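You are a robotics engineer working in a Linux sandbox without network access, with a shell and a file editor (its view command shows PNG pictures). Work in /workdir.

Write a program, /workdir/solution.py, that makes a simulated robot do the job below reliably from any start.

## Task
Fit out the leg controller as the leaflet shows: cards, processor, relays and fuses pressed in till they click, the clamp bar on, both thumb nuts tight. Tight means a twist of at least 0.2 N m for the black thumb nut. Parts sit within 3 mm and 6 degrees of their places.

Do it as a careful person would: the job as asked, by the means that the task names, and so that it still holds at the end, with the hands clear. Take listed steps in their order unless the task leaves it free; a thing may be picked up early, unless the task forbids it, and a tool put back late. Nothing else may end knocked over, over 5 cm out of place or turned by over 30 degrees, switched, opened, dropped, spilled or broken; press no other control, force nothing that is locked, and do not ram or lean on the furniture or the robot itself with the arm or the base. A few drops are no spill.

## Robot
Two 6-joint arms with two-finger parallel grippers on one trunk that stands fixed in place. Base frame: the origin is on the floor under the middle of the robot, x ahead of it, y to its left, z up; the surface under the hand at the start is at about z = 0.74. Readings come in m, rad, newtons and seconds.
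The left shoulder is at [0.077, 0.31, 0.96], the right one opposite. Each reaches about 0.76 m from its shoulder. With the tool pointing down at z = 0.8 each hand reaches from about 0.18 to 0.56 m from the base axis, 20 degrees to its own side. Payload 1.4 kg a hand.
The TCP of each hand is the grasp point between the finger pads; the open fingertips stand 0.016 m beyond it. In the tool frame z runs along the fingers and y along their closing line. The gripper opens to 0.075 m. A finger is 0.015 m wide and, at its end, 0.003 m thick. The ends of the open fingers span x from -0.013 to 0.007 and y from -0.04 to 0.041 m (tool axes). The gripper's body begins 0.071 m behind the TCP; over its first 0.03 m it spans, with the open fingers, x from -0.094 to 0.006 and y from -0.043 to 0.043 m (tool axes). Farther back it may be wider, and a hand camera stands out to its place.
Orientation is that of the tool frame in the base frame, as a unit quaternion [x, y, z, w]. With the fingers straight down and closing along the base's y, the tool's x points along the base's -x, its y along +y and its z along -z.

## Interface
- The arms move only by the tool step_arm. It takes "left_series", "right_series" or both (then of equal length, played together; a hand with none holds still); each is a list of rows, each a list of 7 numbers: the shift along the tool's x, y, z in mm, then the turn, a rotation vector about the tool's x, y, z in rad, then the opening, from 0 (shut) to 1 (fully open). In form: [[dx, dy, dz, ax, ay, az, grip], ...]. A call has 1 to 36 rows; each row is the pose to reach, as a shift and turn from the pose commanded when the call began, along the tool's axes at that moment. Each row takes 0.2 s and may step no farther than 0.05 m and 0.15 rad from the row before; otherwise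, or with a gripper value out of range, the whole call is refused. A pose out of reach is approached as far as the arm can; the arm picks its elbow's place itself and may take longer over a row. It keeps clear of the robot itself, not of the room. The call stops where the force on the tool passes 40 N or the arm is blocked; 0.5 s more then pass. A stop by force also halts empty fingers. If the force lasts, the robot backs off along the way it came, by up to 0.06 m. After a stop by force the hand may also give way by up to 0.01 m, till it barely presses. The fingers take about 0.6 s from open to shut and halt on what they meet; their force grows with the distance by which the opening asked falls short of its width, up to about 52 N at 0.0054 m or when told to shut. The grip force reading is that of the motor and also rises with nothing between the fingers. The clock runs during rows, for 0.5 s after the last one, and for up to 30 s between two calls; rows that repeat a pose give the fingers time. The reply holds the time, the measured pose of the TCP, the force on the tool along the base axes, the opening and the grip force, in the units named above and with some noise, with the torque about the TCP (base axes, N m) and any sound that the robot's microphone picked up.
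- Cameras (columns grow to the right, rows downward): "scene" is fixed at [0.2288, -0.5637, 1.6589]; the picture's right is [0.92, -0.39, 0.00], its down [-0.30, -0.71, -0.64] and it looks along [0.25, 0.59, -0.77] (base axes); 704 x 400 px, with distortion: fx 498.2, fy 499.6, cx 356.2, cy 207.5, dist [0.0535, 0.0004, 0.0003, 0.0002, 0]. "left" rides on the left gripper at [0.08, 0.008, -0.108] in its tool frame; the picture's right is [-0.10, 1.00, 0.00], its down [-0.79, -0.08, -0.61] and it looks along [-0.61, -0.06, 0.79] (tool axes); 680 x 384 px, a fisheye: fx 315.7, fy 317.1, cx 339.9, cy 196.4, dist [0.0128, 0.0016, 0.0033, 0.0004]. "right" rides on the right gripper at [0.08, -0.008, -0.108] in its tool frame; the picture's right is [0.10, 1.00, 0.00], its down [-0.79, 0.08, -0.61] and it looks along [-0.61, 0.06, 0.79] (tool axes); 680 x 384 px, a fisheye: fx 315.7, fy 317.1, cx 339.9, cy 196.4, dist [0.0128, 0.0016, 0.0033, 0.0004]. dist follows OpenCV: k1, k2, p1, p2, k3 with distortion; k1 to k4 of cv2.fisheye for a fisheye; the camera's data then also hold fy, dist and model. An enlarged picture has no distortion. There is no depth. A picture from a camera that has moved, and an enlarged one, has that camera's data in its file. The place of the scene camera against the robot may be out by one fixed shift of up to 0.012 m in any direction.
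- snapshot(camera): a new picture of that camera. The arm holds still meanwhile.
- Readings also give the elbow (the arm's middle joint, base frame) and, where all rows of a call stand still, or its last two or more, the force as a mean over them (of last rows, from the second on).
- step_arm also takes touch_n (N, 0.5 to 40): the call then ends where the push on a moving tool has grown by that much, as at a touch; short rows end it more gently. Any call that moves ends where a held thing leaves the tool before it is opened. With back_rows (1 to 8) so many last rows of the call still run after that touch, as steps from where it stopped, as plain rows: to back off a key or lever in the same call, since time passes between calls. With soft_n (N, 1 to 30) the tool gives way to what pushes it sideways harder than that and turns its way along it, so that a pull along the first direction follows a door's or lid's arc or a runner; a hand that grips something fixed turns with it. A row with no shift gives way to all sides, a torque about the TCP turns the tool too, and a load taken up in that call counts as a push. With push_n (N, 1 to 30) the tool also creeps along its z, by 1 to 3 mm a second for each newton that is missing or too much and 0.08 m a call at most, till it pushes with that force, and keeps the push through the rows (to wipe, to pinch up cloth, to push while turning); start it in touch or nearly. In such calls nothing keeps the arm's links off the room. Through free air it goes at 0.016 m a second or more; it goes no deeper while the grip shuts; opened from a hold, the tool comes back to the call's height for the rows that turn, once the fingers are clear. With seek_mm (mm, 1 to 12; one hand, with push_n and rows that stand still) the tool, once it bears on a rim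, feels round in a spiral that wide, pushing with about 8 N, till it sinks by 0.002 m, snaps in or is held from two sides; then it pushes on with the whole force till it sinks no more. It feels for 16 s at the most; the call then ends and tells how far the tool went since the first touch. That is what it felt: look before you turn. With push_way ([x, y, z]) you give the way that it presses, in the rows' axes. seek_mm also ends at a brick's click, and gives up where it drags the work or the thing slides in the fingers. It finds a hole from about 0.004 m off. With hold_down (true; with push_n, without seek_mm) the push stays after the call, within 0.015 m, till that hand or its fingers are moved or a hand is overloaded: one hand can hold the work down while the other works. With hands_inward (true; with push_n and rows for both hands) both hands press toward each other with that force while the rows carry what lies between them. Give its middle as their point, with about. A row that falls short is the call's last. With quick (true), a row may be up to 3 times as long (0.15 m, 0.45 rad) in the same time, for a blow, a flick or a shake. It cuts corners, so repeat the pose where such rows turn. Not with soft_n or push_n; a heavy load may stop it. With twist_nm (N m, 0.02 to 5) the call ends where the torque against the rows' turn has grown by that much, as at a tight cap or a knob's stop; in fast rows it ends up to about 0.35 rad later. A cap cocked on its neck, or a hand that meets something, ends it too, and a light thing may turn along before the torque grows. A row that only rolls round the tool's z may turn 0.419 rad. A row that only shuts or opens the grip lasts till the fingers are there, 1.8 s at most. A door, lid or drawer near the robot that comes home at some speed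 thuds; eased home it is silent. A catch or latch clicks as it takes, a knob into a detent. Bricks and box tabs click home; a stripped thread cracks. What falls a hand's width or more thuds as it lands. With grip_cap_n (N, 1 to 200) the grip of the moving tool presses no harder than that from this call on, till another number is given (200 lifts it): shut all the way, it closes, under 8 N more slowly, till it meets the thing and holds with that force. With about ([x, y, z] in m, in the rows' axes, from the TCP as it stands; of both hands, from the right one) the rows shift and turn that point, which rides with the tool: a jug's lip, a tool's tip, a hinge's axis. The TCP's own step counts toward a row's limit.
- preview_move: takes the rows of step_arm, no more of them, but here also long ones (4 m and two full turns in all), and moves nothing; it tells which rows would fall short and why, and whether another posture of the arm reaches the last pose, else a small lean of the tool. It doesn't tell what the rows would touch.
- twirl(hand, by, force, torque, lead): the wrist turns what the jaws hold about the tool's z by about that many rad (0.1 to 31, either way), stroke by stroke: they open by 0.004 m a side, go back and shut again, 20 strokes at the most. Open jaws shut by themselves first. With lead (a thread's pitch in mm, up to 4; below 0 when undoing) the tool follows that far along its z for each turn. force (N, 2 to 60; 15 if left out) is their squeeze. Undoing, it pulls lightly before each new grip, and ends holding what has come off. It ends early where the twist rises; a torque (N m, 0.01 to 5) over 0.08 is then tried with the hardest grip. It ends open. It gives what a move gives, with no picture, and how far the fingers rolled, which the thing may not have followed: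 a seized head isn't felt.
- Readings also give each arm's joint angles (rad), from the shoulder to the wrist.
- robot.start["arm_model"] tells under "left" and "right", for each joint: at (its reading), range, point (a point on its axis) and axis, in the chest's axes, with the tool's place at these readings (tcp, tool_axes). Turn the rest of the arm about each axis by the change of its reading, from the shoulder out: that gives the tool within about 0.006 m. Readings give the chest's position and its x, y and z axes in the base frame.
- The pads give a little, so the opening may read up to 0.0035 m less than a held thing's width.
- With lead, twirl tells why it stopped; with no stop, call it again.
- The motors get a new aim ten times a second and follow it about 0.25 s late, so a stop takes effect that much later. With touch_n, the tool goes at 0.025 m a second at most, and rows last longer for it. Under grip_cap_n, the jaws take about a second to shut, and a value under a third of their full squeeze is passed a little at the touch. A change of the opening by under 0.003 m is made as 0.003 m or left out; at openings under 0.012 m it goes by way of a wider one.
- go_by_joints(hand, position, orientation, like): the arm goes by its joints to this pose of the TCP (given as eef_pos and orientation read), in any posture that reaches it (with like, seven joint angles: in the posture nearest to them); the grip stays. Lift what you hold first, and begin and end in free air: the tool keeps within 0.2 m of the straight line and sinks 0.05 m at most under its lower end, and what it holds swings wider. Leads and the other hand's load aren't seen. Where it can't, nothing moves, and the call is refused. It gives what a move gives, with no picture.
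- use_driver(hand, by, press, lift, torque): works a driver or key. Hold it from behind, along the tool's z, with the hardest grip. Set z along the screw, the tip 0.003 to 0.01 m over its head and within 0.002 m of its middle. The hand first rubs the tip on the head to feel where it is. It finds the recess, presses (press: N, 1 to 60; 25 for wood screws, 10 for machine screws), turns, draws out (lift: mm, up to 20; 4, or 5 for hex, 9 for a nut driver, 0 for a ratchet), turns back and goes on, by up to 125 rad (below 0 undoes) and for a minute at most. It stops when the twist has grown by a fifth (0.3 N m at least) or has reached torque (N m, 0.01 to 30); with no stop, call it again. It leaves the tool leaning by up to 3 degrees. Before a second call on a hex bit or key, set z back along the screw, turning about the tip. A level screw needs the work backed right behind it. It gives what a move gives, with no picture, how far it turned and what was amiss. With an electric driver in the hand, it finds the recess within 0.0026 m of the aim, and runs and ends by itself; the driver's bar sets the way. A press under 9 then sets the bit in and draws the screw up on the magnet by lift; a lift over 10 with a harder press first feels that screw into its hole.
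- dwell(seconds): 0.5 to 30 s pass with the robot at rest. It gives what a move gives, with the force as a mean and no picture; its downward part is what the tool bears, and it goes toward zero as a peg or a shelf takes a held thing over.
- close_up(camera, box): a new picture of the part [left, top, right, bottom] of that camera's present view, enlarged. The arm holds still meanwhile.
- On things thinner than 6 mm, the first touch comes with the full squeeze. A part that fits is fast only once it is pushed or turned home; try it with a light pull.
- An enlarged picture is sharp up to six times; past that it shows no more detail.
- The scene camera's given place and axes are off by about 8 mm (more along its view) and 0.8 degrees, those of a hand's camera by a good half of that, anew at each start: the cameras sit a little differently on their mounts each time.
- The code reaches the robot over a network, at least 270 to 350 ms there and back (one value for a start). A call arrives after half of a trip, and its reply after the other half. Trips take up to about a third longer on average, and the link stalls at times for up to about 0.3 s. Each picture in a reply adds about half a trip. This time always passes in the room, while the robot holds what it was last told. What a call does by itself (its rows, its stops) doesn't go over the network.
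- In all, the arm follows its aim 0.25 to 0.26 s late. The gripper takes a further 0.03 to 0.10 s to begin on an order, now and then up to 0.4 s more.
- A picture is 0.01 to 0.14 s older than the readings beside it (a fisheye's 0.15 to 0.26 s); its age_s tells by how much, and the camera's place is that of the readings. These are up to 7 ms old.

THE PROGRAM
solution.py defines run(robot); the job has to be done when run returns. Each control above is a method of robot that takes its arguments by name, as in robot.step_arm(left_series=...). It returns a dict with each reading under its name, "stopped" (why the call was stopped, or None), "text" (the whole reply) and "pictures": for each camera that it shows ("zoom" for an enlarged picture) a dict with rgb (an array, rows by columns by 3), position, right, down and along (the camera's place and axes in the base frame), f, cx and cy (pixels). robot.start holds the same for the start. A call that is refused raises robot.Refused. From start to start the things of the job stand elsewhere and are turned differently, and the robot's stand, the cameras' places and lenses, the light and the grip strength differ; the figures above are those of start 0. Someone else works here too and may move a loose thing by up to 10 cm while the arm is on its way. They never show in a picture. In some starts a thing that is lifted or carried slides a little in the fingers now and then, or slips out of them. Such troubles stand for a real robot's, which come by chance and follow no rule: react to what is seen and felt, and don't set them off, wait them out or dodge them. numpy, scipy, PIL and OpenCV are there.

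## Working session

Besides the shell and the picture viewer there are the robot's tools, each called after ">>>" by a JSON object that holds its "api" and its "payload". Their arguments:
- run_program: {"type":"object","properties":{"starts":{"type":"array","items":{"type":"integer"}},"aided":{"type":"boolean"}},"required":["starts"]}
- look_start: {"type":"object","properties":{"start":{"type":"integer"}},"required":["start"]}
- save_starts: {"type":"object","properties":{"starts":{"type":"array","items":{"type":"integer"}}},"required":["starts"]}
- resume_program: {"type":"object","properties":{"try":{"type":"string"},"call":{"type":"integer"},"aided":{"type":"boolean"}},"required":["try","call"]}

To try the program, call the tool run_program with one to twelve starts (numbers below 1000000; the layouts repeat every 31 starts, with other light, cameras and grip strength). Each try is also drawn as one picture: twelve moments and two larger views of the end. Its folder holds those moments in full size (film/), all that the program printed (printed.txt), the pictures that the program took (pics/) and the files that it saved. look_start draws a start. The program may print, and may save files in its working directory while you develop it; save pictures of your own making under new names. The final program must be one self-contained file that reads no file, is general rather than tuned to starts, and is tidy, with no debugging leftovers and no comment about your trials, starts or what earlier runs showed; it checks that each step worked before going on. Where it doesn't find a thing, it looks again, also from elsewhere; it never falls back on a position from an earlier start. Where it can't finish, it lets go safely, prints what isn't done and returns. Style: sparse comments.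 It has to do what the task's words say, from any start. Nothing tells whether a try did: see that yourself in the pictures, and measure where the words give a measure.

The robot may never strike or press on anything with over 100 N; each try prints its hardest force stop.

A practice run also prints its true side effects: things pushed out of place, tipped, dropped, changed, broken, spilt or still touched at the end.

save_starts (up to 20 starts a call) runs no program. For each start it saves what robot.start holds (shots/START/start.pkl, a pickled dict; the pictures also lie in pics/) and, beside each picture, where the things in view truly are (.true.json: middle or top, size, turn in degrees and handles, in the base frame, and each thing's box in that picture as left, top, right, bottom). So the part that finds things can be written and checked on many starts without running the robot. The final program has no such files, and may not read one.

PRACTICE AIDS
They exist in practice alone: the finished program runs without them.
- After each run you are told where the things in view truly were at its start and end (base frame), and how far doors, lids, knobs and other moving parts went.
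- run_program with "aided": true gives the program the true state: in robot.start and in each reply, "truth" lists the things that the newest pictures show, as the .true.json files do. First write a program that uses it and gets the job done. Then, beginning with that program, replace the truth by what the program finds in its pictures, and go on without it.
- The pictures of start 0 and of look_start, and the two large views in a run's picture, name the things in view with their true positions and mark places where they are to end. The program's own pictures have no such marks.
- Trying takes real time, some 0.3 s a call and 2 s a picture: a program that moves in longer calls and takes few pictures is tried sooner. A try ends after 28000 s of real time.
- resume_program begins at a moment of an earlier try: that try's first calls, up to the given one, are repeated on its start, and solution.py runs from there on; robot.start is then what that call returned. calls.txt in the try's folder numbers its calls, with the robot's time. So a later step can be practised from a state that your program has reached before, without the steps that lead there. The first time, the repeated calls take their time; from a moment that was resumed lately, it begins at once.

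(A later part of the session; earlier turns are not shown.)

```bash
cd /workdir; cat src/55_grasps.py src/45_space.py
```

```text
# ---------------------------------------------------------------- grasps, and the way from hand to hand

HANDOVER_COST = 3.0
RELEASE = 4.0    # how far each finger opens to let go


class Grasps:
    """Poses of the tool in a part's frame; alike ones are of the same `sort`."""

    def __init__(self, T, width, cost, lever, sort):
        self.T, self.width, self.cost, self.lever, self.sort = T, width, cost, lever, sort

    def __len__(self):
        return len(self.cost)

    def __getitem__(self, i):
        return Grasps(self.T[i], self.width[i], self.cost[i], self.lever[i], self.sort[i])

    def costing(self, cost):
        return Grasps(self.T, self.width, cost, self.lever, self.sort)

    @staticmethod
    def joined(sets):
        return Grasps(*[np.concatenate([getattr(g, a) for g in sets]) for a in ('T', 'width', 'cost', 'lever', 'sort')])

    def under(self, symmetries):
        return Grasps.joined([Grasps(S @ self.T, self.width, self.cost, self.lever, self.sort * 32 + k)
                              for k, S in enumerate(symmetries)])

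    def varied(self, count):
        """The cheapest grasp of each sort, cheapest first."""
        order = np.argsort(self.cost, kind='stable')[:np.isfinite(self.cost).sum()]
        return self[order[np.sort(np.unique(self.sort[order], return_index=True)[1])[:count]]]


def face_grasps(kind, number, axis, ranges, cost):
    low, high = np.array(ranges, float).T
    middle, width, across = (low + high) / 2, high[axis] - low[axis], np.eye(3)[axis]
    lines = [np.linspace(a, b, min(int((b - a) / 1.5), 60) + 1) if k != axis and b - a > 2 else [(a + b) / 2]
             for k, (a, b) in enumerate(ranges)]
    face = np.array(list(itertools.product(*lines))) - middle
    pitch = max(3.0, (high - low).max() / 16)
    wire, sets = kind.model.wire(2.5), []
    for k, side in itertools.product(range(24), (1, -1)):
        R = frame(rot(across * k * 15 * DEG) @ np.roll(across, 1), side * across)
        x, _, z = (face @ R).T
        reach = x.max() // pitch + 2
        spots = np.array([(a, 0, z.min() + depth - TIP_Z) for a in np.arange(-reach, reach + 1) * pitch
                          for depth in (5, 6.2, 7.4, 8.6, 10, 12, 14, 17, 20, 24, 28) if depth < np.ptp(z) + 8])
        x, z = x - spots[:, :1], z - spots[:, 2:]
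        touched = (z < TIP_Z - 1.2) & (z > -12) & (x < FINGER_EDGE - 1.2) & (x > swept_edge(z) + 1.6)
        share = touched / (touched.sum(1, keepdims=True) + 1e-9)
        centre = share @ face
        size = np.sqrt(np.maximum(share @ (face * face).sum(1) - (centre * centre).sum(1), 0))
        finger, body = hand_distance(((wire - middle) @ R)[None] - spots[:, None], width)
        i = np.flatnonzero((size > 1.9) & (finger.min(1) > -0.75) & (body.min(1) > 8))
        for spare in (1.5, 5.5):
            poses = poses_of(np.tile(R, (len(i), 1, 1)), middle + spots[i] @ R.T)
            i = i[kind.model.distance(hand_at(poses, width + 2 * spare, FINGER_POINTS)).min(1, initial=9) > 0.9]
        lever = np.linalg.norm((centre[i] + middle - kind.model.centre * EZ)[:, :2] * (1 - across[:2]), axis=1)
        costs = cost + 3 * np.maximum(1 - size[i] / 5, 0) + 0.6 * np.linalg.norm(centre[i], axis=1) / kind.model.radius
        place = np.round(centre[i] @ R / (2 * pitch)) @ [1, 0, 40] + 400
        sets.append(Grasps(poses_of(np.tile(R, (len(i), 1, 1)), middle + spots[i] @ R.T), np.full(len(i), width),
                           costs, lever, ((number * 24 + k) * 2 + (side > 0)) * 1000 + place.astype(int)))
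    return Grasps.joined(sets)


@functools.lru_cache(None)
def grasps_of(kind):
    return Grasps.joined([face_grasps(kind, number, *face) for number, face in enumerate(kind.faces)])


def posture_costs(arm, poses, ways=()):
    """What it costs the arm to reach each pose and to leave it by the given shifts; inf where it cannot."""
    margin = arm.joints(poses)[1]
    for way in ways:
        margin = np.minimum(margin, arm.joints(poses_of(poses[:, :3, :3], poses[:, :3, 3] + way))[1] + 0.04)
    return np.where(margin > 0.06, 8 * np.maximum(0.25 - margin, 0), np.inf)


def way_up(poses):
    """The steepest direction that lies between the fingers."""
    y = poses[..., :3, 1]
    return unit(EZ - y * y[..., 2:] - 0.01 * poses[..., :3, 2])


def pick_costs(arm, heights, poses, widths):
    """What it costs to shut the fingers at each pose, and how far each finger should stand off beforehand."""
    ways = way_up(poses)
    cost = posture_costs(arm, poses, [45 * ways, 45 * EZ]) + 3 * poses[:, 2, 1] ** 2 + 0.4 * (1 + poses[:, 2, 2])
    i = np.flatnonzero(np.isfinite(cost) & (poses[:, 2, 2] < 0.05) & (ways[:, 2] > 0.5))
    i = i[heights.above(hand_at(poses[i], widths[i] + 4, TIP_POINTS)).min(1) > 0.4]
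    cost[i] += heights.crowding(poses[i], widths[i] + 8)
    i = i[np.isfinite(cost[i])]
    play, stand_off = np.full(len(poses), -1.0), np.zeros(len(poses))
    for spare in (2.0, 3.0, 4.0, 5.5):
        room = np.minimum(heights.room(poses[i], widths[i] + 2 * spare) + 0.3, spare - 0.5)
        better = i[room > play[i]]
        play[better], stand_off[better] = room[room > play[i]], spare
        i = i[(room >= spare - 0.5)]
    i = np.flatnonzero(play > 0)
    aslant = i[ways[i, 2] < 0.98]
    for back in (6, 14, 28):
        raised = poses_of(poses[aslant, :3, :3], poses[aslant, :3, 3] + back * ways[aslant])
        play[aslant[heights.room(raised, widths[aslant] + 2 * stand_off[aslant]) < 0]] = -1
    cost[i] += 0.6 * np.maximum(1.5 - heights.above(hand_at(poses[i], widths[i] + 2 * stand_off[i],
                                                             FINGER_POINTS)).min(1), 0)
    return np.where(play > 0, cost + np.interp(play, [0.3, 1.3, 2.4, 3.5, 5], [5, 2.2, 0.9, 0.3, 0]), np.inf), stand_off


def seat_costs(arm, heights, kind, seat, grasps):
    """What it costs to set a part on a seat with each grasp, for each way round that it fits."""
    poses = (seat @ kind.symmetries[:, None] @ grasps.T).reshape(-1, 4, 4)
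    widths = np.tile(grasps.width, len(kind.symmetries))
    cost = np.full(len(poses), np.inf)
    i = np.flatnonzero(poses[:, 2, 2] < 0.05)
    cost[i] = posture_costs(arm, poses[i], [EZ * (kind.travel + 25), 35 * way_up(poses[i])]) + 3 * (1 + poses[i, 2, 2])
    cost[i[heights.above(hand_at(poses[i], widths[i], TIP_POINTS)).min(1, initial=0) < 0]] = np.inf
    i = np.flatnonzero(np.isfinite(cost))
    cost[i] += heights.crowding(poses[i], widths[i] + 2 * RELEASE)
    play = np.minimum(heights.room(poses[i], widths[i] + 2 * RELEASE) + 1, heights.room(poses[i], widths[i]))
    play[heights.above(hand_at(poses[i], widths[i], FINGER_POINTS)).min(1, initial=np.inf) < 1.5] = -1
    cost[i] += np.where(play > 0, np.interp(play, [1, 2, 3, 5], [2.5, 1, 0.4, 0]), np.inf)
    return cost.reshape(len(kind.symmetries), -1) + grasps.cost + grasps.lever * kind.fussiness


def handover_costs(grasp, takers):
    """What it costs to take a part, with each of several grasps, from a hand that holds it so."""
    play = hands_apart(grasp.T, grasp.width, takers.T, takers.width, RELEASE)
    return np.where(play > 1.5, HANDOVER_COST + np.interp(play, [1.5, 3, 6], [3, 1, 0]), np.inf)


TURNS = Rotation.random(500, random_state=1).as_matrix()
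MEETING_PLACES = np.array(list(itertools.product((340, 400, 460), (-90, 0, 90), (860, 930))), float)


def meeting(giver, taker, heights, held, taken):
    """The pose of a part at which one hand can take it from the other, and what that costs."""
    def costs(poses):
        cost = 0.008 * (poses[:, 2, 3] - TABLE - 100)
        for arm, grasp in ((giver, held), (taker, taken)):
            tool = poses @ grasp.T
            cost += posture_costs(arm, tool, [-55 * tool[:, :3, 2]]) + 0.5 * np.maximum(tool[:, 2, 2], 0)
        for i in np.argsort(cost)[:min(40, np.isfinite(cost).sum())]:
            tools = np.array([backed(poses[i] @ g.T, d) for g in (held, taken) for d in (0, 55)])
            pts = hand_at(tools, 50, HAND_POINTS)
            links = [arm_links(arm.hand, arm.joints_at(T)[0]) for arm, T in ((giver, tools[0]), (taker, tools[2]))]
            if heights.above(pts, 14).min() > 25 and pts[..., 0].min() > 200 and \
                    np.linalg.norm(links[0][:, None] - links[1], axis=2).min() > 130:
                return poses[i], cost[i]
        return None, np.inf

    T, cost = costs(poses_of(np.repeat(TURNS, len(MEETING_PLACES), 0), np.tile(MEETING_PLACES, (len(TURNS), 1))))
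    jitter = np.random.default_rng(0).normal(size=(400, 6))
    for scale in (1.0, 0.5) * (T is not None):
        near = poses_of(Rotation.from_rotvec(jitter[:, :3] * 0.2 * scale).as_matrix() @ T[:3, :3],
                        T[:3, 3] + jitter[:, 3:] * 20 * scale)
        T, cost = min((T, cost), costs(near), key=lambda option: option[1])
    return T, max(cost, 0)


class Route:
    """The cheapest ways to get a part of one kind onto one of the given seats."""

    def __init__(self, arms, heights, kind, seats):
        self.arms, self.heights, self.kind, self.seats = arms, heights, kind, seats
        self.grasps = grasps_of(kind)
        self.direct = {arm: self.seat_costs(arm, self.grasps).min((0, 1)) for arm in arms}
        self.ends = {}

    def other(self, arm):
        return self.arms[1 - self.arms.index(arm)]

    def seat_costs(self, arm, grasps):
        return np.array([seat_costs(arm, self.heights, self.kind, seat, grasps) for seat in self.seats])

    def all_round(self, grasps, count):
        grasps = grasps.varied(count)
        return grasps.under(self.kind.symmetries).varied(2 * count) if self.kind.round else grasps

    def takers(self, arm, handovers):
        """Grasps of this arm with what it costs to finish from each, with so many more handovers."""
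        if (arm, handovers) not in self.ends:
            if handovers == 0:
                ends = self.all_round(self.grasps.costing(self.direct[arm]), 260)
            else:
                onward = self.takers(self.other(arm), handovers - 1)[:120]
                ends = self.all_round(self.grasps, 500)
                ends = ends[np.random.default_rng(0).permutation(len(ends))[:150]]
                cost = [(handover_costs(ends[i], onward) + onward.cost).min(initial=np.inf) for i in range(len(ends))]
                ends = ends.costing(ends.cost + cost + 1).varied(150)
            self.ends[arm, handovers] = ends
        return self.ends[arm, handovers]

    def handover(self, giver, holds, bound):
        """The cheapest of these holds to be handed on, if under `bound`: (cost, hold, the taker's grasp, where)."""
        best, taker = (bound, None, None, None), self.other(giver)
        for more in range(3):
            if not len(holds) or holds.cost[0] + (HANDOVER_COST + 1) * (more + 1) > best[0]:
                break
            takers, pairs = self.takers(taker, more), []
            limit = best[0]
            for i in range(len(holds)):
                some = np.flatnonzero(holds.cost[i] + HANDOVER_COST + takers.cost < limit)
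                costs = holds.cost[i] + handover_costs(holds[i], takers[some]) + takers.cost[some]
                pairs += [(costs[j], i, some[j]) for j in np.argsort(costs)[:8] if costs[j] < limit]
                limit = min(limit, costs.min(initial=np.inf) + 3)
            for cost, i, j in sorted(pairs)[:25]:
                if cost + 0.5 < best[0]:
                    T, extra = meeting(giver, taker, self.heights, holds[i], takers[j])
                    if cost + extra < best[0]:
                        best = cost + extra, holds[i], takers[j], T
        return best

    def start(self, part, heights, shunned=()):
        """The cheapest way to pick the part up: (cost, arm, grasp, how far the fingers stand off)."""
        grasps = self.grasps.under(self.kind.symmetries) if self.kind.round else self.grasps
        poses, options, picks = part.pose @ grasps.T, [(np.inf, None, None)], {}
        for arm in self.arms:
            cost = pick_costs(arm, heights, poses, grasps.width)[0]
            for tried in shunned:
                cost += 1.5 * ((np.einsum('nij,ij->n', poses[:, :3, :3], tried[:3, :3]) > 2.8) &
                               (np.linalg.norm(poses[:, :3, 3] - tried[:3, 3], axis=1) < 12))
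            total = cost + np.resize(self.direct[arm], len(cost))
            options.append((total.min(), arm, grasps[total.argmin()]))
            picks[arm] = grasps.costing(cost + grasps.cost).varied(120)
        for arm in self.arms:
            cost, hold, _, _ = self.handover(arm, picks[arm], min(option[0] for option in options))
            if hold is not None:
                options.append((cost, arm, hold))
        return min(options, key=lambda option: option[0])
# ---------------------------------------------------------------- room to move

def hand_points():
    """Points on the fingers' ends and on the rest of the hand; the last column is the finger (-1, 1) or 0."""
    zs, swept, thick = np.array(FINGER[::-1]).T
    ends, rest = [], []
    for z in (16, 13, 10, 6, 2, -3, -9, -15, -22, -30, -38, -46, -56):
        edge, out = np.interp(z, zs, swept), np.interp(z, zs, thick)
        across = np.linspace(edge, FINGER_EDGE, int((FINGER_EDGE - edge) / (4 if z > 0 else 8 if z > -25 else 14)) + 2)
        (ends if z > -25 else rest).extend((x, s * y, z, s) for x in across for y in (0, out) for s in (-1, 1))
    rest += [(x, y, z, 0) for x in np.linspace(-94, 6, 8) for y in np.linspace(-48, 48, 8) for z in (-66, -80)
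             if z == -66 or x in (-94, 6) or abs(y) == 48]
    rest += [(-44 + 32 * math.cos(a), 32 * math.sin(a), z, 0) for a in np.arange(8) * math.pi / 4
             for z in range(-95, -215, -22)]
    rest += [(x, y, z, 0) for x in (64, 80, 98) for y in (-22, 0, 22) for z in (-92, -112, -132)]
    rest += [(x, y, -130, 0) for x in (0, 16, 32, 48) for y in (-14, 14)]
    return np.array(ends), np.array(rest)


FINGER_POINTS, BODY_POINTS = hand_points()
HAND_POINTS = np.vstack([FINGER_POINTS[::3], BODY_POINTS])
TIP_POINTS = FINGER_POINTS[FINGER_POINTS[:, 2] == TIP_Z]


def hand_at(poses, gaps, points):
    sideways = np.reshape(gaps, (-1, 1, 1)) / 2 * points[None, :, 3:] * poses[:, None, :3, 1]
    return spread(poses, points[:, :3]) + sideways


def swept_edge(z):
    return np.minimum(0.92 * z - 20.2, 1.85 * z + 13.5)


def hand_distance(pts, gap, spare=0.0):
    """How far points in the tool's frame are from the fingers, which may open by `spare` a side, and from the rest."""
    x, y, z = pts[..., 0], np.abs(pts[..., 1]), pts[..., 2]
    most = functools.partial(functools.reduce, np.maximum)
    out = y - gap / 2
    thick = np.minimum(np.maximum(5.55 - 0.183 * z, 3.5 - 0.41 * z), 22.8)
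    finger = most([z - TIP_Z, x - FINGER_EDGE, 0.73 * (swept_edge(z) - x), pad_relief(z) - out,
                   0.95 * (out - thick - spare), -56 - z])
    palm = most([np.abs(x + 44) - 50, y - np.maximum(48, gap / 2 + 23), np.abs(z + 67) - 13])
    wrist = most([np.hypot(x + 44, y) - 32, np.abs(z + 150) - 70])
    camera = most([np.abs(x - 80) - 18, y - 22, np.abs(z + 113) - 21])
    stalk = most([np.abs(x - 21) - 41, y - 14, np.abs(z + 130) - 16])
    return finger, functools.reduce(np.minimum, [palm, wrist, camera, stalk])


def hands_apart(A, gap_a, B, gaps_b, spare=4.0):
    """The play between a hand at A and each of the hands at B; their bodies count as larger than they are."""
    gaps_b = np.broadcast_to(gaps_b, len(B))
    play = np.full(len(B), -1.0)
    i = np.arange(len(B))
    to_a = np.float32(inv(A) @ B)
    for points, margin in ((BODY_POINTS[::5], 7), (FINGER_POINTS, 0), (BODY_POINTS, 7)):
        found = np.full(len(i), np.inf)
        for poses, gap, other in ((to_a[i], gaps_b[i], gap_a), (np.linalg.inv(to_a[i]), gap_a, gaps_b[i, None])):
            outer = np.abs(points[:, 1]) > 0
            wide = np.float32(points + np.outer(outer * points[:, 3] * spare, [0, 1, 0, 0]))
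            finger, body = hand_distance(hand_at(poses, np.float32(gap), wide), np.float32(other), spare)
            found = np.minimum(found, np.minimum(finger - margin / 2, body - 7).min(1, initial=np.inf))
        play[i] = np.where(play[i] < 0, found, np.minimum(play[i], found))
        i = i[found > 0]
    return play


def arm_links(hand, q):
    joints = fk(hand, q)[1]
    return np.vstack([np.linspace(joints[2], joints[3], 6), np.linspace(joints[3], joints[4], 3)])


class Heights:
    """For every spot of the table, the top of whatever lies within each of several distances."""
    CORNER, SIZE = np.array([150, -780]), np.array([750, 1560])
    RADII = np.array([0, 1, 2, 3, 5, 8, 14])

    def __init__(self, things):
        top = np.full(self.SIZE, TABLE, np.float32)
        for model, T in things:
            wire = apply(T, model.wire(1.0))
            (x0, y0), (x1, y1) = np.floor(wire[:, :2].min(0)), np.ceil(wire[:, :2].max(0))
            spots = np.stack(np.meshgrid(np.arange(x0, x1), np.arange(y0, y1), [TABLE]), -1).reshape(-1, 3)
            eye = np.array([(x0 + x1) / 2, (y0 + y1) / 2, TABLE + 20000])
            depth = model.cast(apply(inv(T), eye), (spots - eye) @ T[:3, :3] / 20000)[0]
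            spots[:, 2] = np.maximum(eye[2] - depth, TABLE)
            pts = np.vstack([wire, spots])
            np.maximum.at(top.reshape(-1), self.cells(pts), np.float32(pts[:, 2]))
        self.tops = [top.reshape(-1)]
        for r in range(1, self.RADII[-1] + 1):
            top = cv2.dilate(top, cv2.getStructuringElement(cv2.MORPH_CROSS if r % 2 else cv2.MORPH_RECT, (3, 3)))
            if r in self.RADII:
                self.tops.append(top.reshape(-1))

    def cells(self, pts):
        ij = np.clip((pts[..., :2] - self.CORNER + 0.5).astype(np.int32), 0, self.SIZE - 1)
        return ij[..., 0] * self.SIZE[1] + ij[..., 1]

    def above(self, pts, within=0):
        """How high each point is over all that lies within that distance of it."""
        return pts[..., 2] - self.tops[int(np.searchsorted(self.RADII, within))][self.cells(pts)]

    def sideways(self, pts):
        """For each set of points, how far it could shift sideways without touching; -1 if it touches already."""
        cells, z = self.cells(pts), pts[..., 2]
        free = sum((top[cells] < z).all(-1) for top in self.tops[:5])
        return np.r_[-1, self.RADII][free]

    def room(self, poses, gaps):
        """The sideways play of the fingers at each tool pose; -1 where they would touch."""
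        gaps = np.broadcast_to(gaps, len(poses))
        play = np.full(len(poses), -1)
        i = np.flatnonzero(self.above(hand_at(poses, gaps, TIP_POINTS)).min(1) > 0.4)
        play[i] = self.sideways(hand_at(poses[i], gaps[i], FINGER_POINTS))
        return play

    def crowding(self, poses, gaps):
        """What it costs that the rest of the hand comes near things at each tool pose; inf where it is too near."""
        pts = hand_at(poses, gaps, BODY_POINTS)
        near, far = BODY_POINTS[:, 2] > -60, BODY_POINTS[:, 2] < -85
        free = np.minimum((self.above(pts, 8) + 8 * near - 6 * far).min(1), self.above(pts[:, far], 14).min(1))
        return np.where(free > 8, 2 * np.maximum(1 - (free - 8) / 20, 0) ** 2, np.inf)

    def in_sight(self, eyes, target):
        steps = np.linspace(14, 110, 17)[:, None]
        return (self.above(target + unit(eyes - target)[:, None] * steps) > 0).all(1)


def vantage(arm, heights, target, distance, seen_from=(), raised=17 * DEG):
    """Joint readings from which the hand's camera sees the target well, and not as the earlier views did."""
    grid = np.array([(0.0, 0.0)] + [(t * DEG, a * 22.5 * DEG) for t in (14, 27, 40, 52) for a in range(16)])
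    tilt, azimuth = grid.T
    back = np.c_[np.sin(tilt) * np.cos(azimuth), np.sin(tilt) * np.sin(azimuth), np.cos(tilt)]
    aside = frame([0, -math.sin(raised), math.cos(raised)], EY).T
    rolls = np.array([rot(EZ * a * 15 * DEG) @ aside for a in range(24)])
    R = (np.array([frame(-b, np.array([0.31, 0.95, 0])) for b in back])[:, None] @ rolls).reshape(-1, 3, 3)
    back, tilt = np.repeat(back, 24, axis=0), np.repeat(tilt, 24)
    for far in distance * np.array([1, 1.3, 1.7, 2.2]):
        eyes = target + far * back
        poses = poses_of(R, eyes) @ inv(arm.mount)
        q, margin = arm.joints(poses)
        i = np.flatnonzero((margin > 0.08) & (poses[:, 0, 3] > 230) & (poses[:, 2, 2] < -0.3))
        i = i[heights.above(hand_at(poses[i], FULL_GAP, HAND_POINTS), 14).min(1) > 25]
        if len(i):
            cost = 0.25 * np.abs(q[i] - arm.q).sum(1) + 2 * tilt[i] ** 2 + 0.2 * np.abs(q[i, 4:]).sum(1)
            cost += 3 * ~heights.in_sight(eyes[i], target) + 3 * np.maximum(0.25 - margin[i], 0)
            for eye in seen_from:
                cost += 6 * np.maximum(0.65 - np.arccos(np.clip(back[i] @ unit(eye - target), -1, 1)), 0)
            return q[i[cost.argmin()]], cost.min() + 4 * (far / distance - 1)
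    return None, np.inf
```

```bash
cd /workdir; cat src/50_world.py; cat dev/rec.py dev/x.py dev/j3.py dev/re.py dev/ed.py dev/show.py dev/vis.py
```

```text
# ---------------------------------------------------------------- what lies where

BENCH = (290, -660), (810, 680)
MARK_COLOURS = {CHASSIS: ('pcb', PCB_TOP), CARD_BOARD: ('mat', 11), FUSE_BOARD: ('mat', 11)}
LOOKALIKES = {'green': ('pcb', 'green'), 'red': ('red', 'orange'), 'orange': ('orange', 'red', 'brass'),
              'yellow': ('yellow', 'brass'), 'dark': MATERIALS}
WHITE = 200.0
VIEW_PLAY = 0.7


class Part:
    def __init__(self, kind, T, score):
        self.kind, self.model, self.T, self.score = kind, kind.model, T, score
        self.arm = self.held = self.width = self.seat = None
        self.doubt, self.tried = 1.0, []

    @property
    def pose(self):
        if self.arm:
            return self.arm.pose @ self.held
        return self.T

    @property
    def centre(self):
        return apply(self.pose, self.model.centre)


class World:
    def __init__(self):
        self.estimate = Estimate()
        self.parts = []
        self.fixtures = []

    @property
    def chassis(self):
        return self.estimate.place(CHASSIS)

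    def loose(self, kind=None):
        return [p for p in self.parts if p.arm is None and p.seat is None and kind in (None, p.kind)]

    def missing(self, kind):
        return len(kind.seats) - sum(p.kind is kind for p in self.parts)

    def marks(self):
        return [(model, self.estimate.place(model)) for model in self.estimate.found]

    def things(self, without=(), near=None, reach=70):
        """(model, pose) of all things but those named, or of those near a point."""
        out = [(model, T) for model, T in self.marks() + self.fixtures if model not in without]
        out += [(p.model, p.pose if p.seat is None else self.chassis @ p.seat) for p in self.parts if p not in without]
        return [(m, T) for m, T in out if near is None or norm(apply(T, m.centre) - near) < m.radius + reach]

    def find_mark(self, model, view):
        """Search one view for the chassis or a board that is not known yet."""
        colour, height = MARK_COLOURS[model]
        ground = Ground(view, *BENCH, TABLE + height, 4.0)
        for other, T in self.marks():
            ground.open *= 1 - ground.cover(other, T, 8)
        if ground.mask(colour).sum() * 16 < 9000:
            return False
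        starts = flat_guesses(model, colour, [ground], TABLE, 4)
        if not starts:
            return False
        held = stiffness(4, 20) if model is CHASSIS else stiffness([0.5, 0.5, 4], [12, 12, 2])
        starts = [shifted(T, d) for T in starts for d in ([0, 0, 0], [9, 0, 0], [-9, 0, 0], [0, 9, 0], [0, -9, 0])]
        fit = best_fit(model, starts, [view], error=12, held=held, count=400)
        if fit.quality < 0.45 or fit.seen < 120 or overlap(model, fit.T, colour, view)[0] < 0.55:
            return False
        if model is not CHASSIS:
            twin = FUSE_BOARD if model is CARD_BOARD else CARD_BOARD
            if fit_pose(twin, fit.T, [view], error=2, held=held, count=400).quality > fit.quality - 0.08:
                return False
        self.estimate.add(model, fit.T)
        view.arm.correct(model, fit, view)
        view.arm.settled = True
        return True

    def find_leaflet(self, views):
        grounds = [Ground(view, *BENCH, TABLE, 6.0) for view in views]
        for ground in grounds:
            for model, T in self.marks():
                ground.open *= 1 - ground.cover(model, T, 8)
        fits = [fit_pose(LEAFLET, T, views, self.marks(), 30, stiffness([1, 1, 8], [25, 25, 2]), play=2)
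                for T in flat_guesses(LEAFLET_FOOT, 'white', grounds, TABLE, 3)]
        fits = sorted((fit for fit in fits if fit.quality > 0.4), key=lambda fit: -fit.quality * fit.seen)
        self.fixtures = [(LEAFLET, fit.T) for fit in fits[:1]]

    def take_bearings(self, view):
        """Correct the estimate by the marks in a new view."""
        arm = view.arm
        if not arm.settled:
            if CHASSIS in self.estimate.found:
                self.recover(CHASSIS, view)
            else:
                self.find_mark(CHASSIS, view)
            if not arm.settled:
                return
            self.white_balance(view)
        for model, T in self.marks():
            if view.inside(view.project(apply(T, model.wire(12.0)))[0]).mean() > 0.15:
                arm.locate(model, view, self.things([model], apply(T, model.centre), 140))

    def review(self, views):
        """Put earlier views right by what is known now."""
        for view in views:
            self.estimate.moved(view.arm.hand, np.ones(6))
            view.T = view.arm.pose_at(view.q) @ view.arm.mount
            self.take_bearings(view)
            self.estimate.moved(view.arm.hand, np.ones(6))

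    def recover(self, model, view):
        """Find a known mark again where the arm's or the mark's place is far out."""
        colour, height = MARK_COLOURS[model]
        known = self.estimate.place(model)
        ground = Ground(view, known[:2, 3] - 260, known[:2, 3] + 260, TABLE + height, 4.0)
        starts = [T for T in flat_guesses(model, colour, [ground], TABLE, 4) if angle(T[:3, :3], known[:3, :3]) < 1]
        starts = [shifted(T, d) for T in starts + [known]
                  for d in ([0, 0, 0], [9, 0, 0], [-9, 0, 0], [0, 9, 0], [0, -9, 0])]
        fit = best_fit(model, starts, [view], self.things([model]), error=12, held=stiffness(4, 20), count=400)
        if fit.quality < 0.45 or fit.seen < 100:
            return False
        view.arm.correct(model, fit, view)
        view.arm.settled = True
        return True

    def white_balance(self, view):
        spots = np.array([(x + a, y + b, z) for x, y, z in CARD_SEATS for a in (-4, 4) for b in range(-20, 21, 4)])
        uv = view.project(apply(self.chassis, spots))[0]
        uv = uv[view.inside(uv, 2) & (view.cast(self.marks(), uv)[1] == MAT['white'])]
        if len(uv) > 15:
            view.arm.white = np.median(view.sample(uv[None])[0], axis=0) / view.gain
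            view.arm.gain = np.clip(WHITE / view.arm.white, 0.75, 1.8)
            view.balance(view.arm.gain)

    def score(self, kind, fit, others):
        """How well a fitted pose agrees with the pictures' edges and colours, and with resting on something."""
        shares, areas = np.array([overlap(kind.model, fit.T, kind.colours[0], v, others) for v in fit.views]).T
        return fit.quality * float(shares @ areas / (areas.sum() + 20)) * self.rests(kind, fit.T, others)

    def rests(self, kind, T, others):
        if T[2, 3] > TABLE + 110 or any(p.arm and norm(p.centre - T[:3, 3]) < 60 for p in self.parts):
            return 1.0
        pts = kind.model.wire(3.0)
        world = apply(T, pts)
        gaps = np.min([world[:, 2] - TABLE] + [m.distance(apply(inv(S), world)) for m, S in others], axis=0)
        sunk = -min(gaps[pts[:, 2] >= 0].min(), (world[:, 2] - TABLE).min())
        return float(step(sunk, 9, 2.5) * step(gaps.min(), 12, 3)) * 0.7 + 0.3

    def best_views(self, point, views, others, count=3):
        """Up to `count` views that show a point large, unhidden and from different sides."""
        rated = []
        ring = np.array([[0, 0, 8], [12, 0, 6], [-12, 0, 6], [0, 12, 6], [0, -12, 6]])
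        for view in views:
            uv, depth = view.project(point + ring)
            shown = view.inside(uv, 3) & (view.cast(others, uv)[0] > depth - 15)
            if shown.mean() > 0.5:
                rated.append((shown.mean() ** 2 * view.f / depth[0], unit(view.T[:3, 3] - point), view))
        out = []
        while rated and len(out) < count:
            _, way, view = rated.pop(int(np.argmax([r[0] for r in rated])))
            out.append(view)
            rated = [(worth * (0.5 + 0.5 * step(norm(w - way), 0.05, 0.4)), w, v) for worth, w, v in rated]
        return out

    def recognise(self, kind, point, views, others, starts=()):
        """The part of that kind near the point, as it fits best; its doubt is how near another way of lying comes."""
        starts = list(starts)
        for view in views[:2]:
            starts += guesses(kind.model, kind.colours, view, point, others, reach=kind.model.radius / 3, keep=7)
        found = self.candidates(kind, starts, views, others)
        if found[0].score > 0.12:
            starts = kind.tumbled(kind.laid_flat(found[0].T))
            if np.abs(found[0].T[2, :3]).max() < math.cos(12 * DEG):
                starts += kind.tumbled(found[0].T)
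            found += self.candidates(kind, starts, views, others)
        best = max(found, key=lambda part: part.score)
        best.doubt = max([0] + [p.score / (best.score + 1e-6) for p in found if kind.turn(p.T, best.T) > 25 * DEG])
        return best

    def candidates(self, kind, starts, views, others):
        rough = [fit_pose(kind.model, T, views, others, 5, stiffness(15, 6), 90, finest=1, play=VIEW_PLAY)
                 for T in starts]
        kept = []
        for fit in sorted(rough, key=lambda fit: -self.score(kind, fit, others)):
            if len(kept) < 4 and all(kind.turn(fit.T, k.T) > 6 * DEG or norm(fit.centre - k.centre) > 2 for k in kept):
                kept.append(fit)
        return sorted((self.refine(kind, fit.T, fit.views, others) for fit in kept), key=lambda part: -part.score)

    def refine(self, kind, T, views, others, error=2.0):
        fit = fit_pose(kind.model, T, views, others, error, stiffness(10, 4), 160, play=VIEW_PLAY)
        return Part(kind, fit.T, self.score(kind, fit, others))

    def find_in_holders(self, views, kinds):
        for kind, board, place in HOLDERS:
            if kind in kinds and self.missing(kind) and board in self.estimate.found:
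                T = self.estimate.place(board) @ pose(None, place)
                centre = apply(T, kind.model.centre)
                others = self.things(near=centre)
                shown = self.best_views(centre, views, others)
                if shown and all(norm(p.centre - centre) > 10 for p in self.parts):
                    part = self.refine(kind, T, shown, others, 3)
                    DEBUG and part.score > 0.1 and print('   holder', kind.name, centre.round(), round(part.score, 2))
                    if part.score > 0.27:
                        self.parts.append(part)

    def unexplained(self, ground, colour):
        covered = np.zeros(ground.open.shape, np.uint8)
        for model, T in self.things():
            if model is CHASSIS or model not in MARK_COLOURS:
                covered |= ground.cover(model, T, 2, LOOKALIKES.get(colour, ()) if model is CHASSIS else None)
        return ground.open * (1 - covered)

    def lift(self, point, colour, views):
        """Slide a point along the best view's ray to where the other views have that colour, too."""
        eye = views[0].T[:3, 3]
        floor = TABLE + (PCB_TOP if np.all(np.abs(apply(inv(self.chassis), point)[:2]) < [120, 75]) else 0)
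        heights = floor + np.arange(4, 42, 2.0)
        along = eye + (point - eye) * ((heights - eye[2]) / (point[2] - eye[2]))[:, None]
        cloud = along[:, None] + np.array(list(itertools.product((-9, -3, 3, 9), (-9, -3, 3, 9), (0,))))
        agree = sum(v.mask(colour, v.project(cloud)[0], v.level_for(point, 3)).mean(1) for v in views)
        weight = np.exp(12 * (agree - agree.max()) - 0.5 * ((heights - floor - 18) / 12) ** 2)
        return weight @ along / weight.sum()

    def refresh(self, views, but=()):
        """Put the loose parts that the views show right, and forget those that are gone."""
        for part in self.loose():
            others = self.things([part], part.centre)
            shown = self.best_views(part.centre, views, others)
            if part not in but and part.kind is not BARS and len(shown) > 1:
                found = self.refine(part.kind, part.T, shown, others, 4)
                if found.score < 0.2:
                    self.parts.remove(part)
                elif found.score > part.score - 0.1:
                    part.T, part.score = found.T, found.score

    def find_bar(self, views, grounds):
        for start in flat_guesses(BAR, 'orange', grounds, TABLE + 15, 1):
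            centre = apply(start, BAR.centre)
            others = self.things(near=centre, reach=130)
            shown = [self.best_views(apply(start, [x, 0, 8]), views, others, 2) for x in (-90, 0, 90)]
            shown = list(dict.fromkeys(v for some in shown for v in some))
            starts = [shifted(start, start[:3, :3] @ [x, 0, z]) for x in (-12, 0, 12) for z in (-12, 4)]
            fit = best_fit(BAR, starts, shown, others, error=9, held=stiffness([3, 3, 5], 12), play=VIEW_PLAY)
            score = self.score(BARS, fit, others) if shown else 0
            if score > 0.25:
                self.parts.append(Part(BARS, fit.T, score))

    def find_parts(self, views, low, high, kinds=KINDS):
        """Add the parts that show in the views, between two corners, and are not known yet."""
        grounds = [Ground(view, low, high, TABLE + 18, 2.0) for view in views]
        if BARS in kinds and self.missing(BARS):
            self.find_bar(views, grounds)
        self.find_in_holders(views, kinds)
        kinds = [k for k in kinds if k is not BARS]
        for colour in dict.fromkeys(k.colours[0] for k in kinds):
            masks, spent = None, np.ones(grounds[0].open.shape, np.float32)
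            for _ in range(9):
                wanted = [k for k in kinds if k.colours[0] == colour and self.missing(k)]
                if not wanted:
                    break
                masks = masks or [g.mask(colour) for g in grounds]
                opens = [self.unexplained(g, colour) for g in grounds]
                evidence = cv2.GaussianBlur(sum(m * o for m, o in zip(masks, opens)), (0, 0), 3)
                evidence *= spent / (cv2.GaussianBlur(sum(g.open for g in grounds), (0, 0), 3) + 0.3)
                at = np.unravel_index(evidence.argmax(), evidence.shape)
                if evidence[at] < 0.12:
                    break
                point = grounds[0].point(at)
                others = self.things(near=point)
                shown = self.best_views(point, views, others)
                cv2.circle(spent, (int(at[1]), int(at[0])), 7, 0, -1)
                if shown:
                    point = self.lift(point, colour, shown)
                    found = [self.recognise(k, point, shown, others) for k in wanted]
                    part = max(found, key=lambda p: p.score)
                    DEBUG and print('   cand', colour, point.round(), round(float(evidence[at]), 2), len(shown), [round(float(p.score), 2) for p in found])
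                    if part.score > 0.25:
                        self.parts.append(part)
import pickle as _pk, time as _time, os as _os
np.set_printoptions(precision=2, suppress=True, linewidth=170)
class Rec:
    def __init__(s, robot, pics=True):
        s.robot = robot; s.start = robot.start; s.Refused = robot.Refused
        s.f = open('log.pk', 'wb'); s.n = 0; s.pics = pics; s.F = None
        s.put('start', {}, robot.start)
    def put(s, name, k, r):
        r = dict(r)
        P = {}
        for c, p in (r.get('pictures') or {}).items():
            p = dict(p)
            rgb = p.pop('rgb')
            if s.pics: p['png'] = cv2.imencode('.jpg', rgb[..., ::-1], [cv2.IMWRITE_JPEG_QUALITY, 98, cv2.IMWRITE_JPEG_SAMPLING_FACTOR, cv2.IMWRITE_JPEG_SAMPLING_FACTOR_444])[1]
            P[c] = p
        r['pictures'] = P
        _pk.dump((s.n, name, k, r), s.f); s.f.flush()
    def note(s, k, **r):
        _pk.dump((s.n, 'note', k, r), s.f); s.f.flush()
    def __getattr__(s, name):
        fn = getattr(s.robot, name)
        def call(**k):
            if name == 'close_up' and s.F is not None:
                _os.makedirs('st', exist_ok=True); save(s, f'st/{s.n}.pk', F=s.F)
            r = fn(**k); s.n += 1
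            s.put(name, k, r)
            return r
        return call
def rpose(r, h):
    return pose(Rotation.from_quat(r[h + '_orientation']).as_matrix(), np.array(r[h + '_eef_pos']) * 1000)
def _named():
    out = {}
    for k, v in list(globals().items()):
        if isinstance(v, dict) and k.isupper():
            out.update({f'{k}:{j}': w for j, w in v.items() if type(w).__name__ in ('Model', 'Kind')})
        elif isinstance(v, list) and k == 'FUSE_KINDS':
            out.update({f'{k}:{j}': w for j, w in enumerate(v)})
        elif type(v).__name__ in ('Model', 'Kind') or (isinstance(v, type) and v.__module__ == Rec.__module__): out[k] = v
    return out
def save(robot, name, **k):
    ids = {id(v): n for n, v in _named().items()}; ids[id(robot)] = 'ROBOT'
    class P(_pk.Pickler):
        def persistent_id(s, o):
            if type(o).__name__ == 'View': return 'NONE'
            if isinstance(o, dict) and 'pictures' in o and o['pictures']: return 'NONE'
            return ids.get(id(o))
    with open(name if '.' in name else f'/workdir/tmp/{name}.pk', 'wb') as f: P(f).dump(k)
def restore(robot, name):
    G = _named(); G['ROBOT'] = robot; G['NONE'] = None
    class U(_pk.Unpickler):
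        def persistent_load(s, n): return G[n]
    return U(open(name if '.' in name else f'/workdir/tmp/{name}.pk', 'rb')).load()
DEBUG = True
def fmt(T): return f'{T[:3, 3].round(1)}r{(rotvec(T[:3, :3]) / DEG).round(1)}'.replace('  ', ' ').replace('[ ', '[')
_print = print
_DBG = []
def print(*a):
    if not _DBG: _DBG.append(open('dbg.txt', 'w') if 'runs/' in _os.getcwd() else __import__('sys').stdout)
    _print(f'{REC[0].n if REC else 0:4d}', *a, flush=True, file=_DBG[0])
REC = []
def point(robot, **k):
    save(robot, f'ck{robot.n}.pk', **k); print('CHECKPOINT', robot.n)
import traceback
def run(robot):
    robot = Rec(robot); REC.append(robot); t0 = _time.time()
    F = robot.F = Fitter(robot); F.ready(); F.survey()
    for kind in (RELAYS, FUSE_KINDS[0], PROCESSORS, FUSE_KINDS[3], CARDS):
        for attempt in range(2):
            try:
                F.plug_in(kind, F.free_seats(kind)); break
            except Lost as t:
                print('LOST', t); F.search_near(t.point, 100)
            except Exception:
                print(traceback.format_exc()[-600:]); return
        print('time', round(_time.time() - t0), round(_time.process_time()))
from dev.vis import *
import sol,glob,io,pickle
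exec(open('/workdir/dev/rec.py').read().replace("class Rec:","class Rec:"),sol.__dict__); exec(open('/workdir/dev/x.py').read(),sol.__dict__)
class Replay:
    def __init__(s,run,n):
        s.L=[e for e in load(run,False) if e[1]!='note']; s.n=n; s.start=s.L[0][3]
    def __getattr__(s,name):
        def call(**k):
            s.n+=1; e=s.L[s.n]; assert e[0]==s.n and e[1]==name,(s.n,e[1],name)
            for p in e[3].get('pictures',{}).values(): rgb(p)
            return e[3]
        return call
def runname(p): return glob.glob(f'/workdir/runs/{p}')[0].split('/')[-1]
def state(run,n):
    r=Replay(run,n); d=sol.restore(r,(glob.glob(f'/workdir/runs/{run}/ck{n}.pk')+[f'/workdir/runs/{run}/st/{n}.pk'])[0]); sol.REC[:]=[r]; return r,d
def sub(f,a,b):
    f='/workdir/src/'+f if '/' not in f else f
    s=open(f).read(); assert s.count(a)==1,(f,a,s.count(a)); open(f,'w').write(s.replace(a,b))
def between_(f,a,b,new):
    f='/workdir/src/'+f if '/' not in f else f
    s=open(f).read(); assert s.count(a)==1,(f,a,s.count(a)); i=s.index(a); j=len(s) if b is None else s.index(b,i+1)
    open(f,'w').write(s[:i]+new+s[j:])
from dev.load import *
run=sys.argv[1]; ns=[int(a) for a in sys.argv[4:]]; cols=int(sys.argv[2]); sz=int(sys.argv[3])
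import glob
run=glob.glob(f'/workdir/runs/{run}*')[0].split('/')[-1]
L=[(n,list(r['pictures'].values())[0]) for n,name,k,r in load(run,False) if name in('close_up','snapshot')]
if not ns: print([n for n,_ in L]); sys.exit()
ims=[]
for n in ns:
    m,p=min(L,key=lambda a:abs(a[0]-n-.1)); im=rgb(p)
    ims.append(lab(cv2.resize(im,(sz,sz*im.shape[0]//im.shape[1]),interpolation=cv2.INTER_AREA),m))
mont(ims,'/workdir/tmp/a.png',cols)
from dev.load import *
from sol import *
import sol
def campose(p): return pose(np.column_stack([p['right'],p['down'],p['along']]),np.array(p['position'])*1000)
def ortho(T):
    u,s,v=np.linalg.svd(T[:3,:3]); return pose(u@v,T[:3,3])
def mkview(p,**k):
    rgb(p); return View(p,ortho(campose(p)),**k)
def rpose(r, h):
    return pose(Rotation.from_quat(r[h + '_orientation']).as_matrix(), np.array(r[h + '_eef_pos']) * 1000)
def draw(view,things,others=(),text='',scale=1,crop=None):
    im=np.clip(view.levels[0],0,255).astype(np.uint8)[...,::-1].copy()
    if scale!=1: im=cv2.resize(im,None,fx=scale,fy=scale,interpolation=cv2.INTER_CUBIC)
    for i,(m,T) in enumerate(things):
        o=Outline(view,m,T,list(others)+[t for j,t in enumerate(things) if j!=i],2500)
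        if len(o.pts)<1: continue
        o.search(T,0,3); r,s,uv,_=o.match(T,1.2)
        for p,q in zip((uv+.5)*scale-.5,s):
            cv2.circle(im,(int(round(p[0]*16)),int(round(p[1]*16))),10,(0,255,255) if q>.3 else (255,0,255),-1,cv2.LINE_AA,4)
    if crop is not None:
        x0,y0,x1,y1=[int(c*scale) for c in crop]; im=im[max(y0,0):y1,max(x0,0):x1].copy()
    cv2.putText(im,str(text),(5,18),0,0.6,(0,0,0),4);cv2.putText(im,str(text),(5,18),0,0.6,(0,255,255),1)
    return im
def calibrate(build,P,items,free=None,iters=6,error0=4,prior=None,verbose=True,count=1200,reg=3):
    """items: list of [view,T,others,(args)]; adjusts P and each T"""
    names=[k for k in P if free is None or k in free]; P0=dict(P)
    args=[tuple(i[3]) if len(i)>3 else () for i in items]
    for it in range(iters):
        M={}
        for a in set(args):
            m=build(P,*a); dV=[];dS=[]
            for k in names:
                Q=dict(P);Q[k]+=.01; m2=build(Q,*a); dV.append((m2.verts-m.verts)/.01); dS.append((m2.soft-m.soft)/.01)
            M[a]=m,np.array(dV),np.array(dS)
        n=len(names); N=n+6*len(items)
        reach=max(3,int(error0*0.7**it))
        os=[]
        for it_,a in zip(items,args):
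            o=Outline(it_[0],M[a][0],it_[1],it_[2],count); os.append(o)
            if len(o.pts): o.search(it_[1],0,reach)
        x=np.zeros(N)
        for sg in (.6*reach,.4*reach,.25*reach,max(.7,.15*reach)):
            H=np.zeros((N,N));g=np.zeros(N);tot=[]
            for i,(it_,o) in enumerate(zip(items,os)):
                v,T=it_[:2]; m,dV,dS=M[args[i]]
                if not len(o.pts): continue
                uv,z=o.place(T); push=o.gradient(uv,z); e=m.edges[o.edge]
                dP=dV[:,e[:,0]]*o.t[None,:,None]+dV[:,e[:,1]]*(1-o.t[None,:,None])
                J=np.c_[(dP*(push@T[:3,:3])[None]).sum(2).T+dS[:,m.owner[o.edge]].T*(v.f/z)[:,None],np.cross(apply(T,o.pts)-apply(T,m.centre),push),push]
                idx=np.r_[np.arange(n),n+6*i+np.arange(6)]
                r=o.found-(uv*o.normal).sum(1)[:,None]; rr=r-(J@x[idx])[:,None]
                s=o.score*np.exp(-.5*(rr/sg)**2); b=s.argmax(1); a=np.arange(len(b)); w=s[a,b]*np.maximum(o.weight,.35)
                H[np.ix_(idx,idx)]+=J.T@(J*w[:,None]); g[idx]+=J.T@(w*r[a,b]); tot.append((w.mean(),np.sqrt((w*rr[a,b]**2).sum()/(w.sum()+1e-9))))
            H[np.arange(n),np.arange(n)]+=reg; g[:n]+=reg*np.array([P0[k]-P[k] for k in names])*.1
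            H[np.arange(n,N),np.arange(n,N)]+=np.tile([300,300,300,.1,.1,.1],len(items))
            if prior: prior(H,g,n,names)
            x=np.linalg.solve(H,g)
        for k,d in zip(names,x): P[k]+=d
        for i,it_ in enumerate(items):
            d=x[n+6*i:n+6*i+6]; it_[1]=shifted(turned(it_[1],d[:3],apply(it_[1],M[args[i]][0].centre)),d[3:])
        if verbose and (it%3==0 or it==iters-1): print(it,np.mean(tot,0),np.abs(x[:n]).max())
    sd=np.sqrt(np.diag(np.linalg.inv(H)))[:n]
    if verbose: print(', '.join(f'{k}={P[k]:.2f}'+('?' if s>.15 else '') for k,s in zip(names,sd)))
    return P
```

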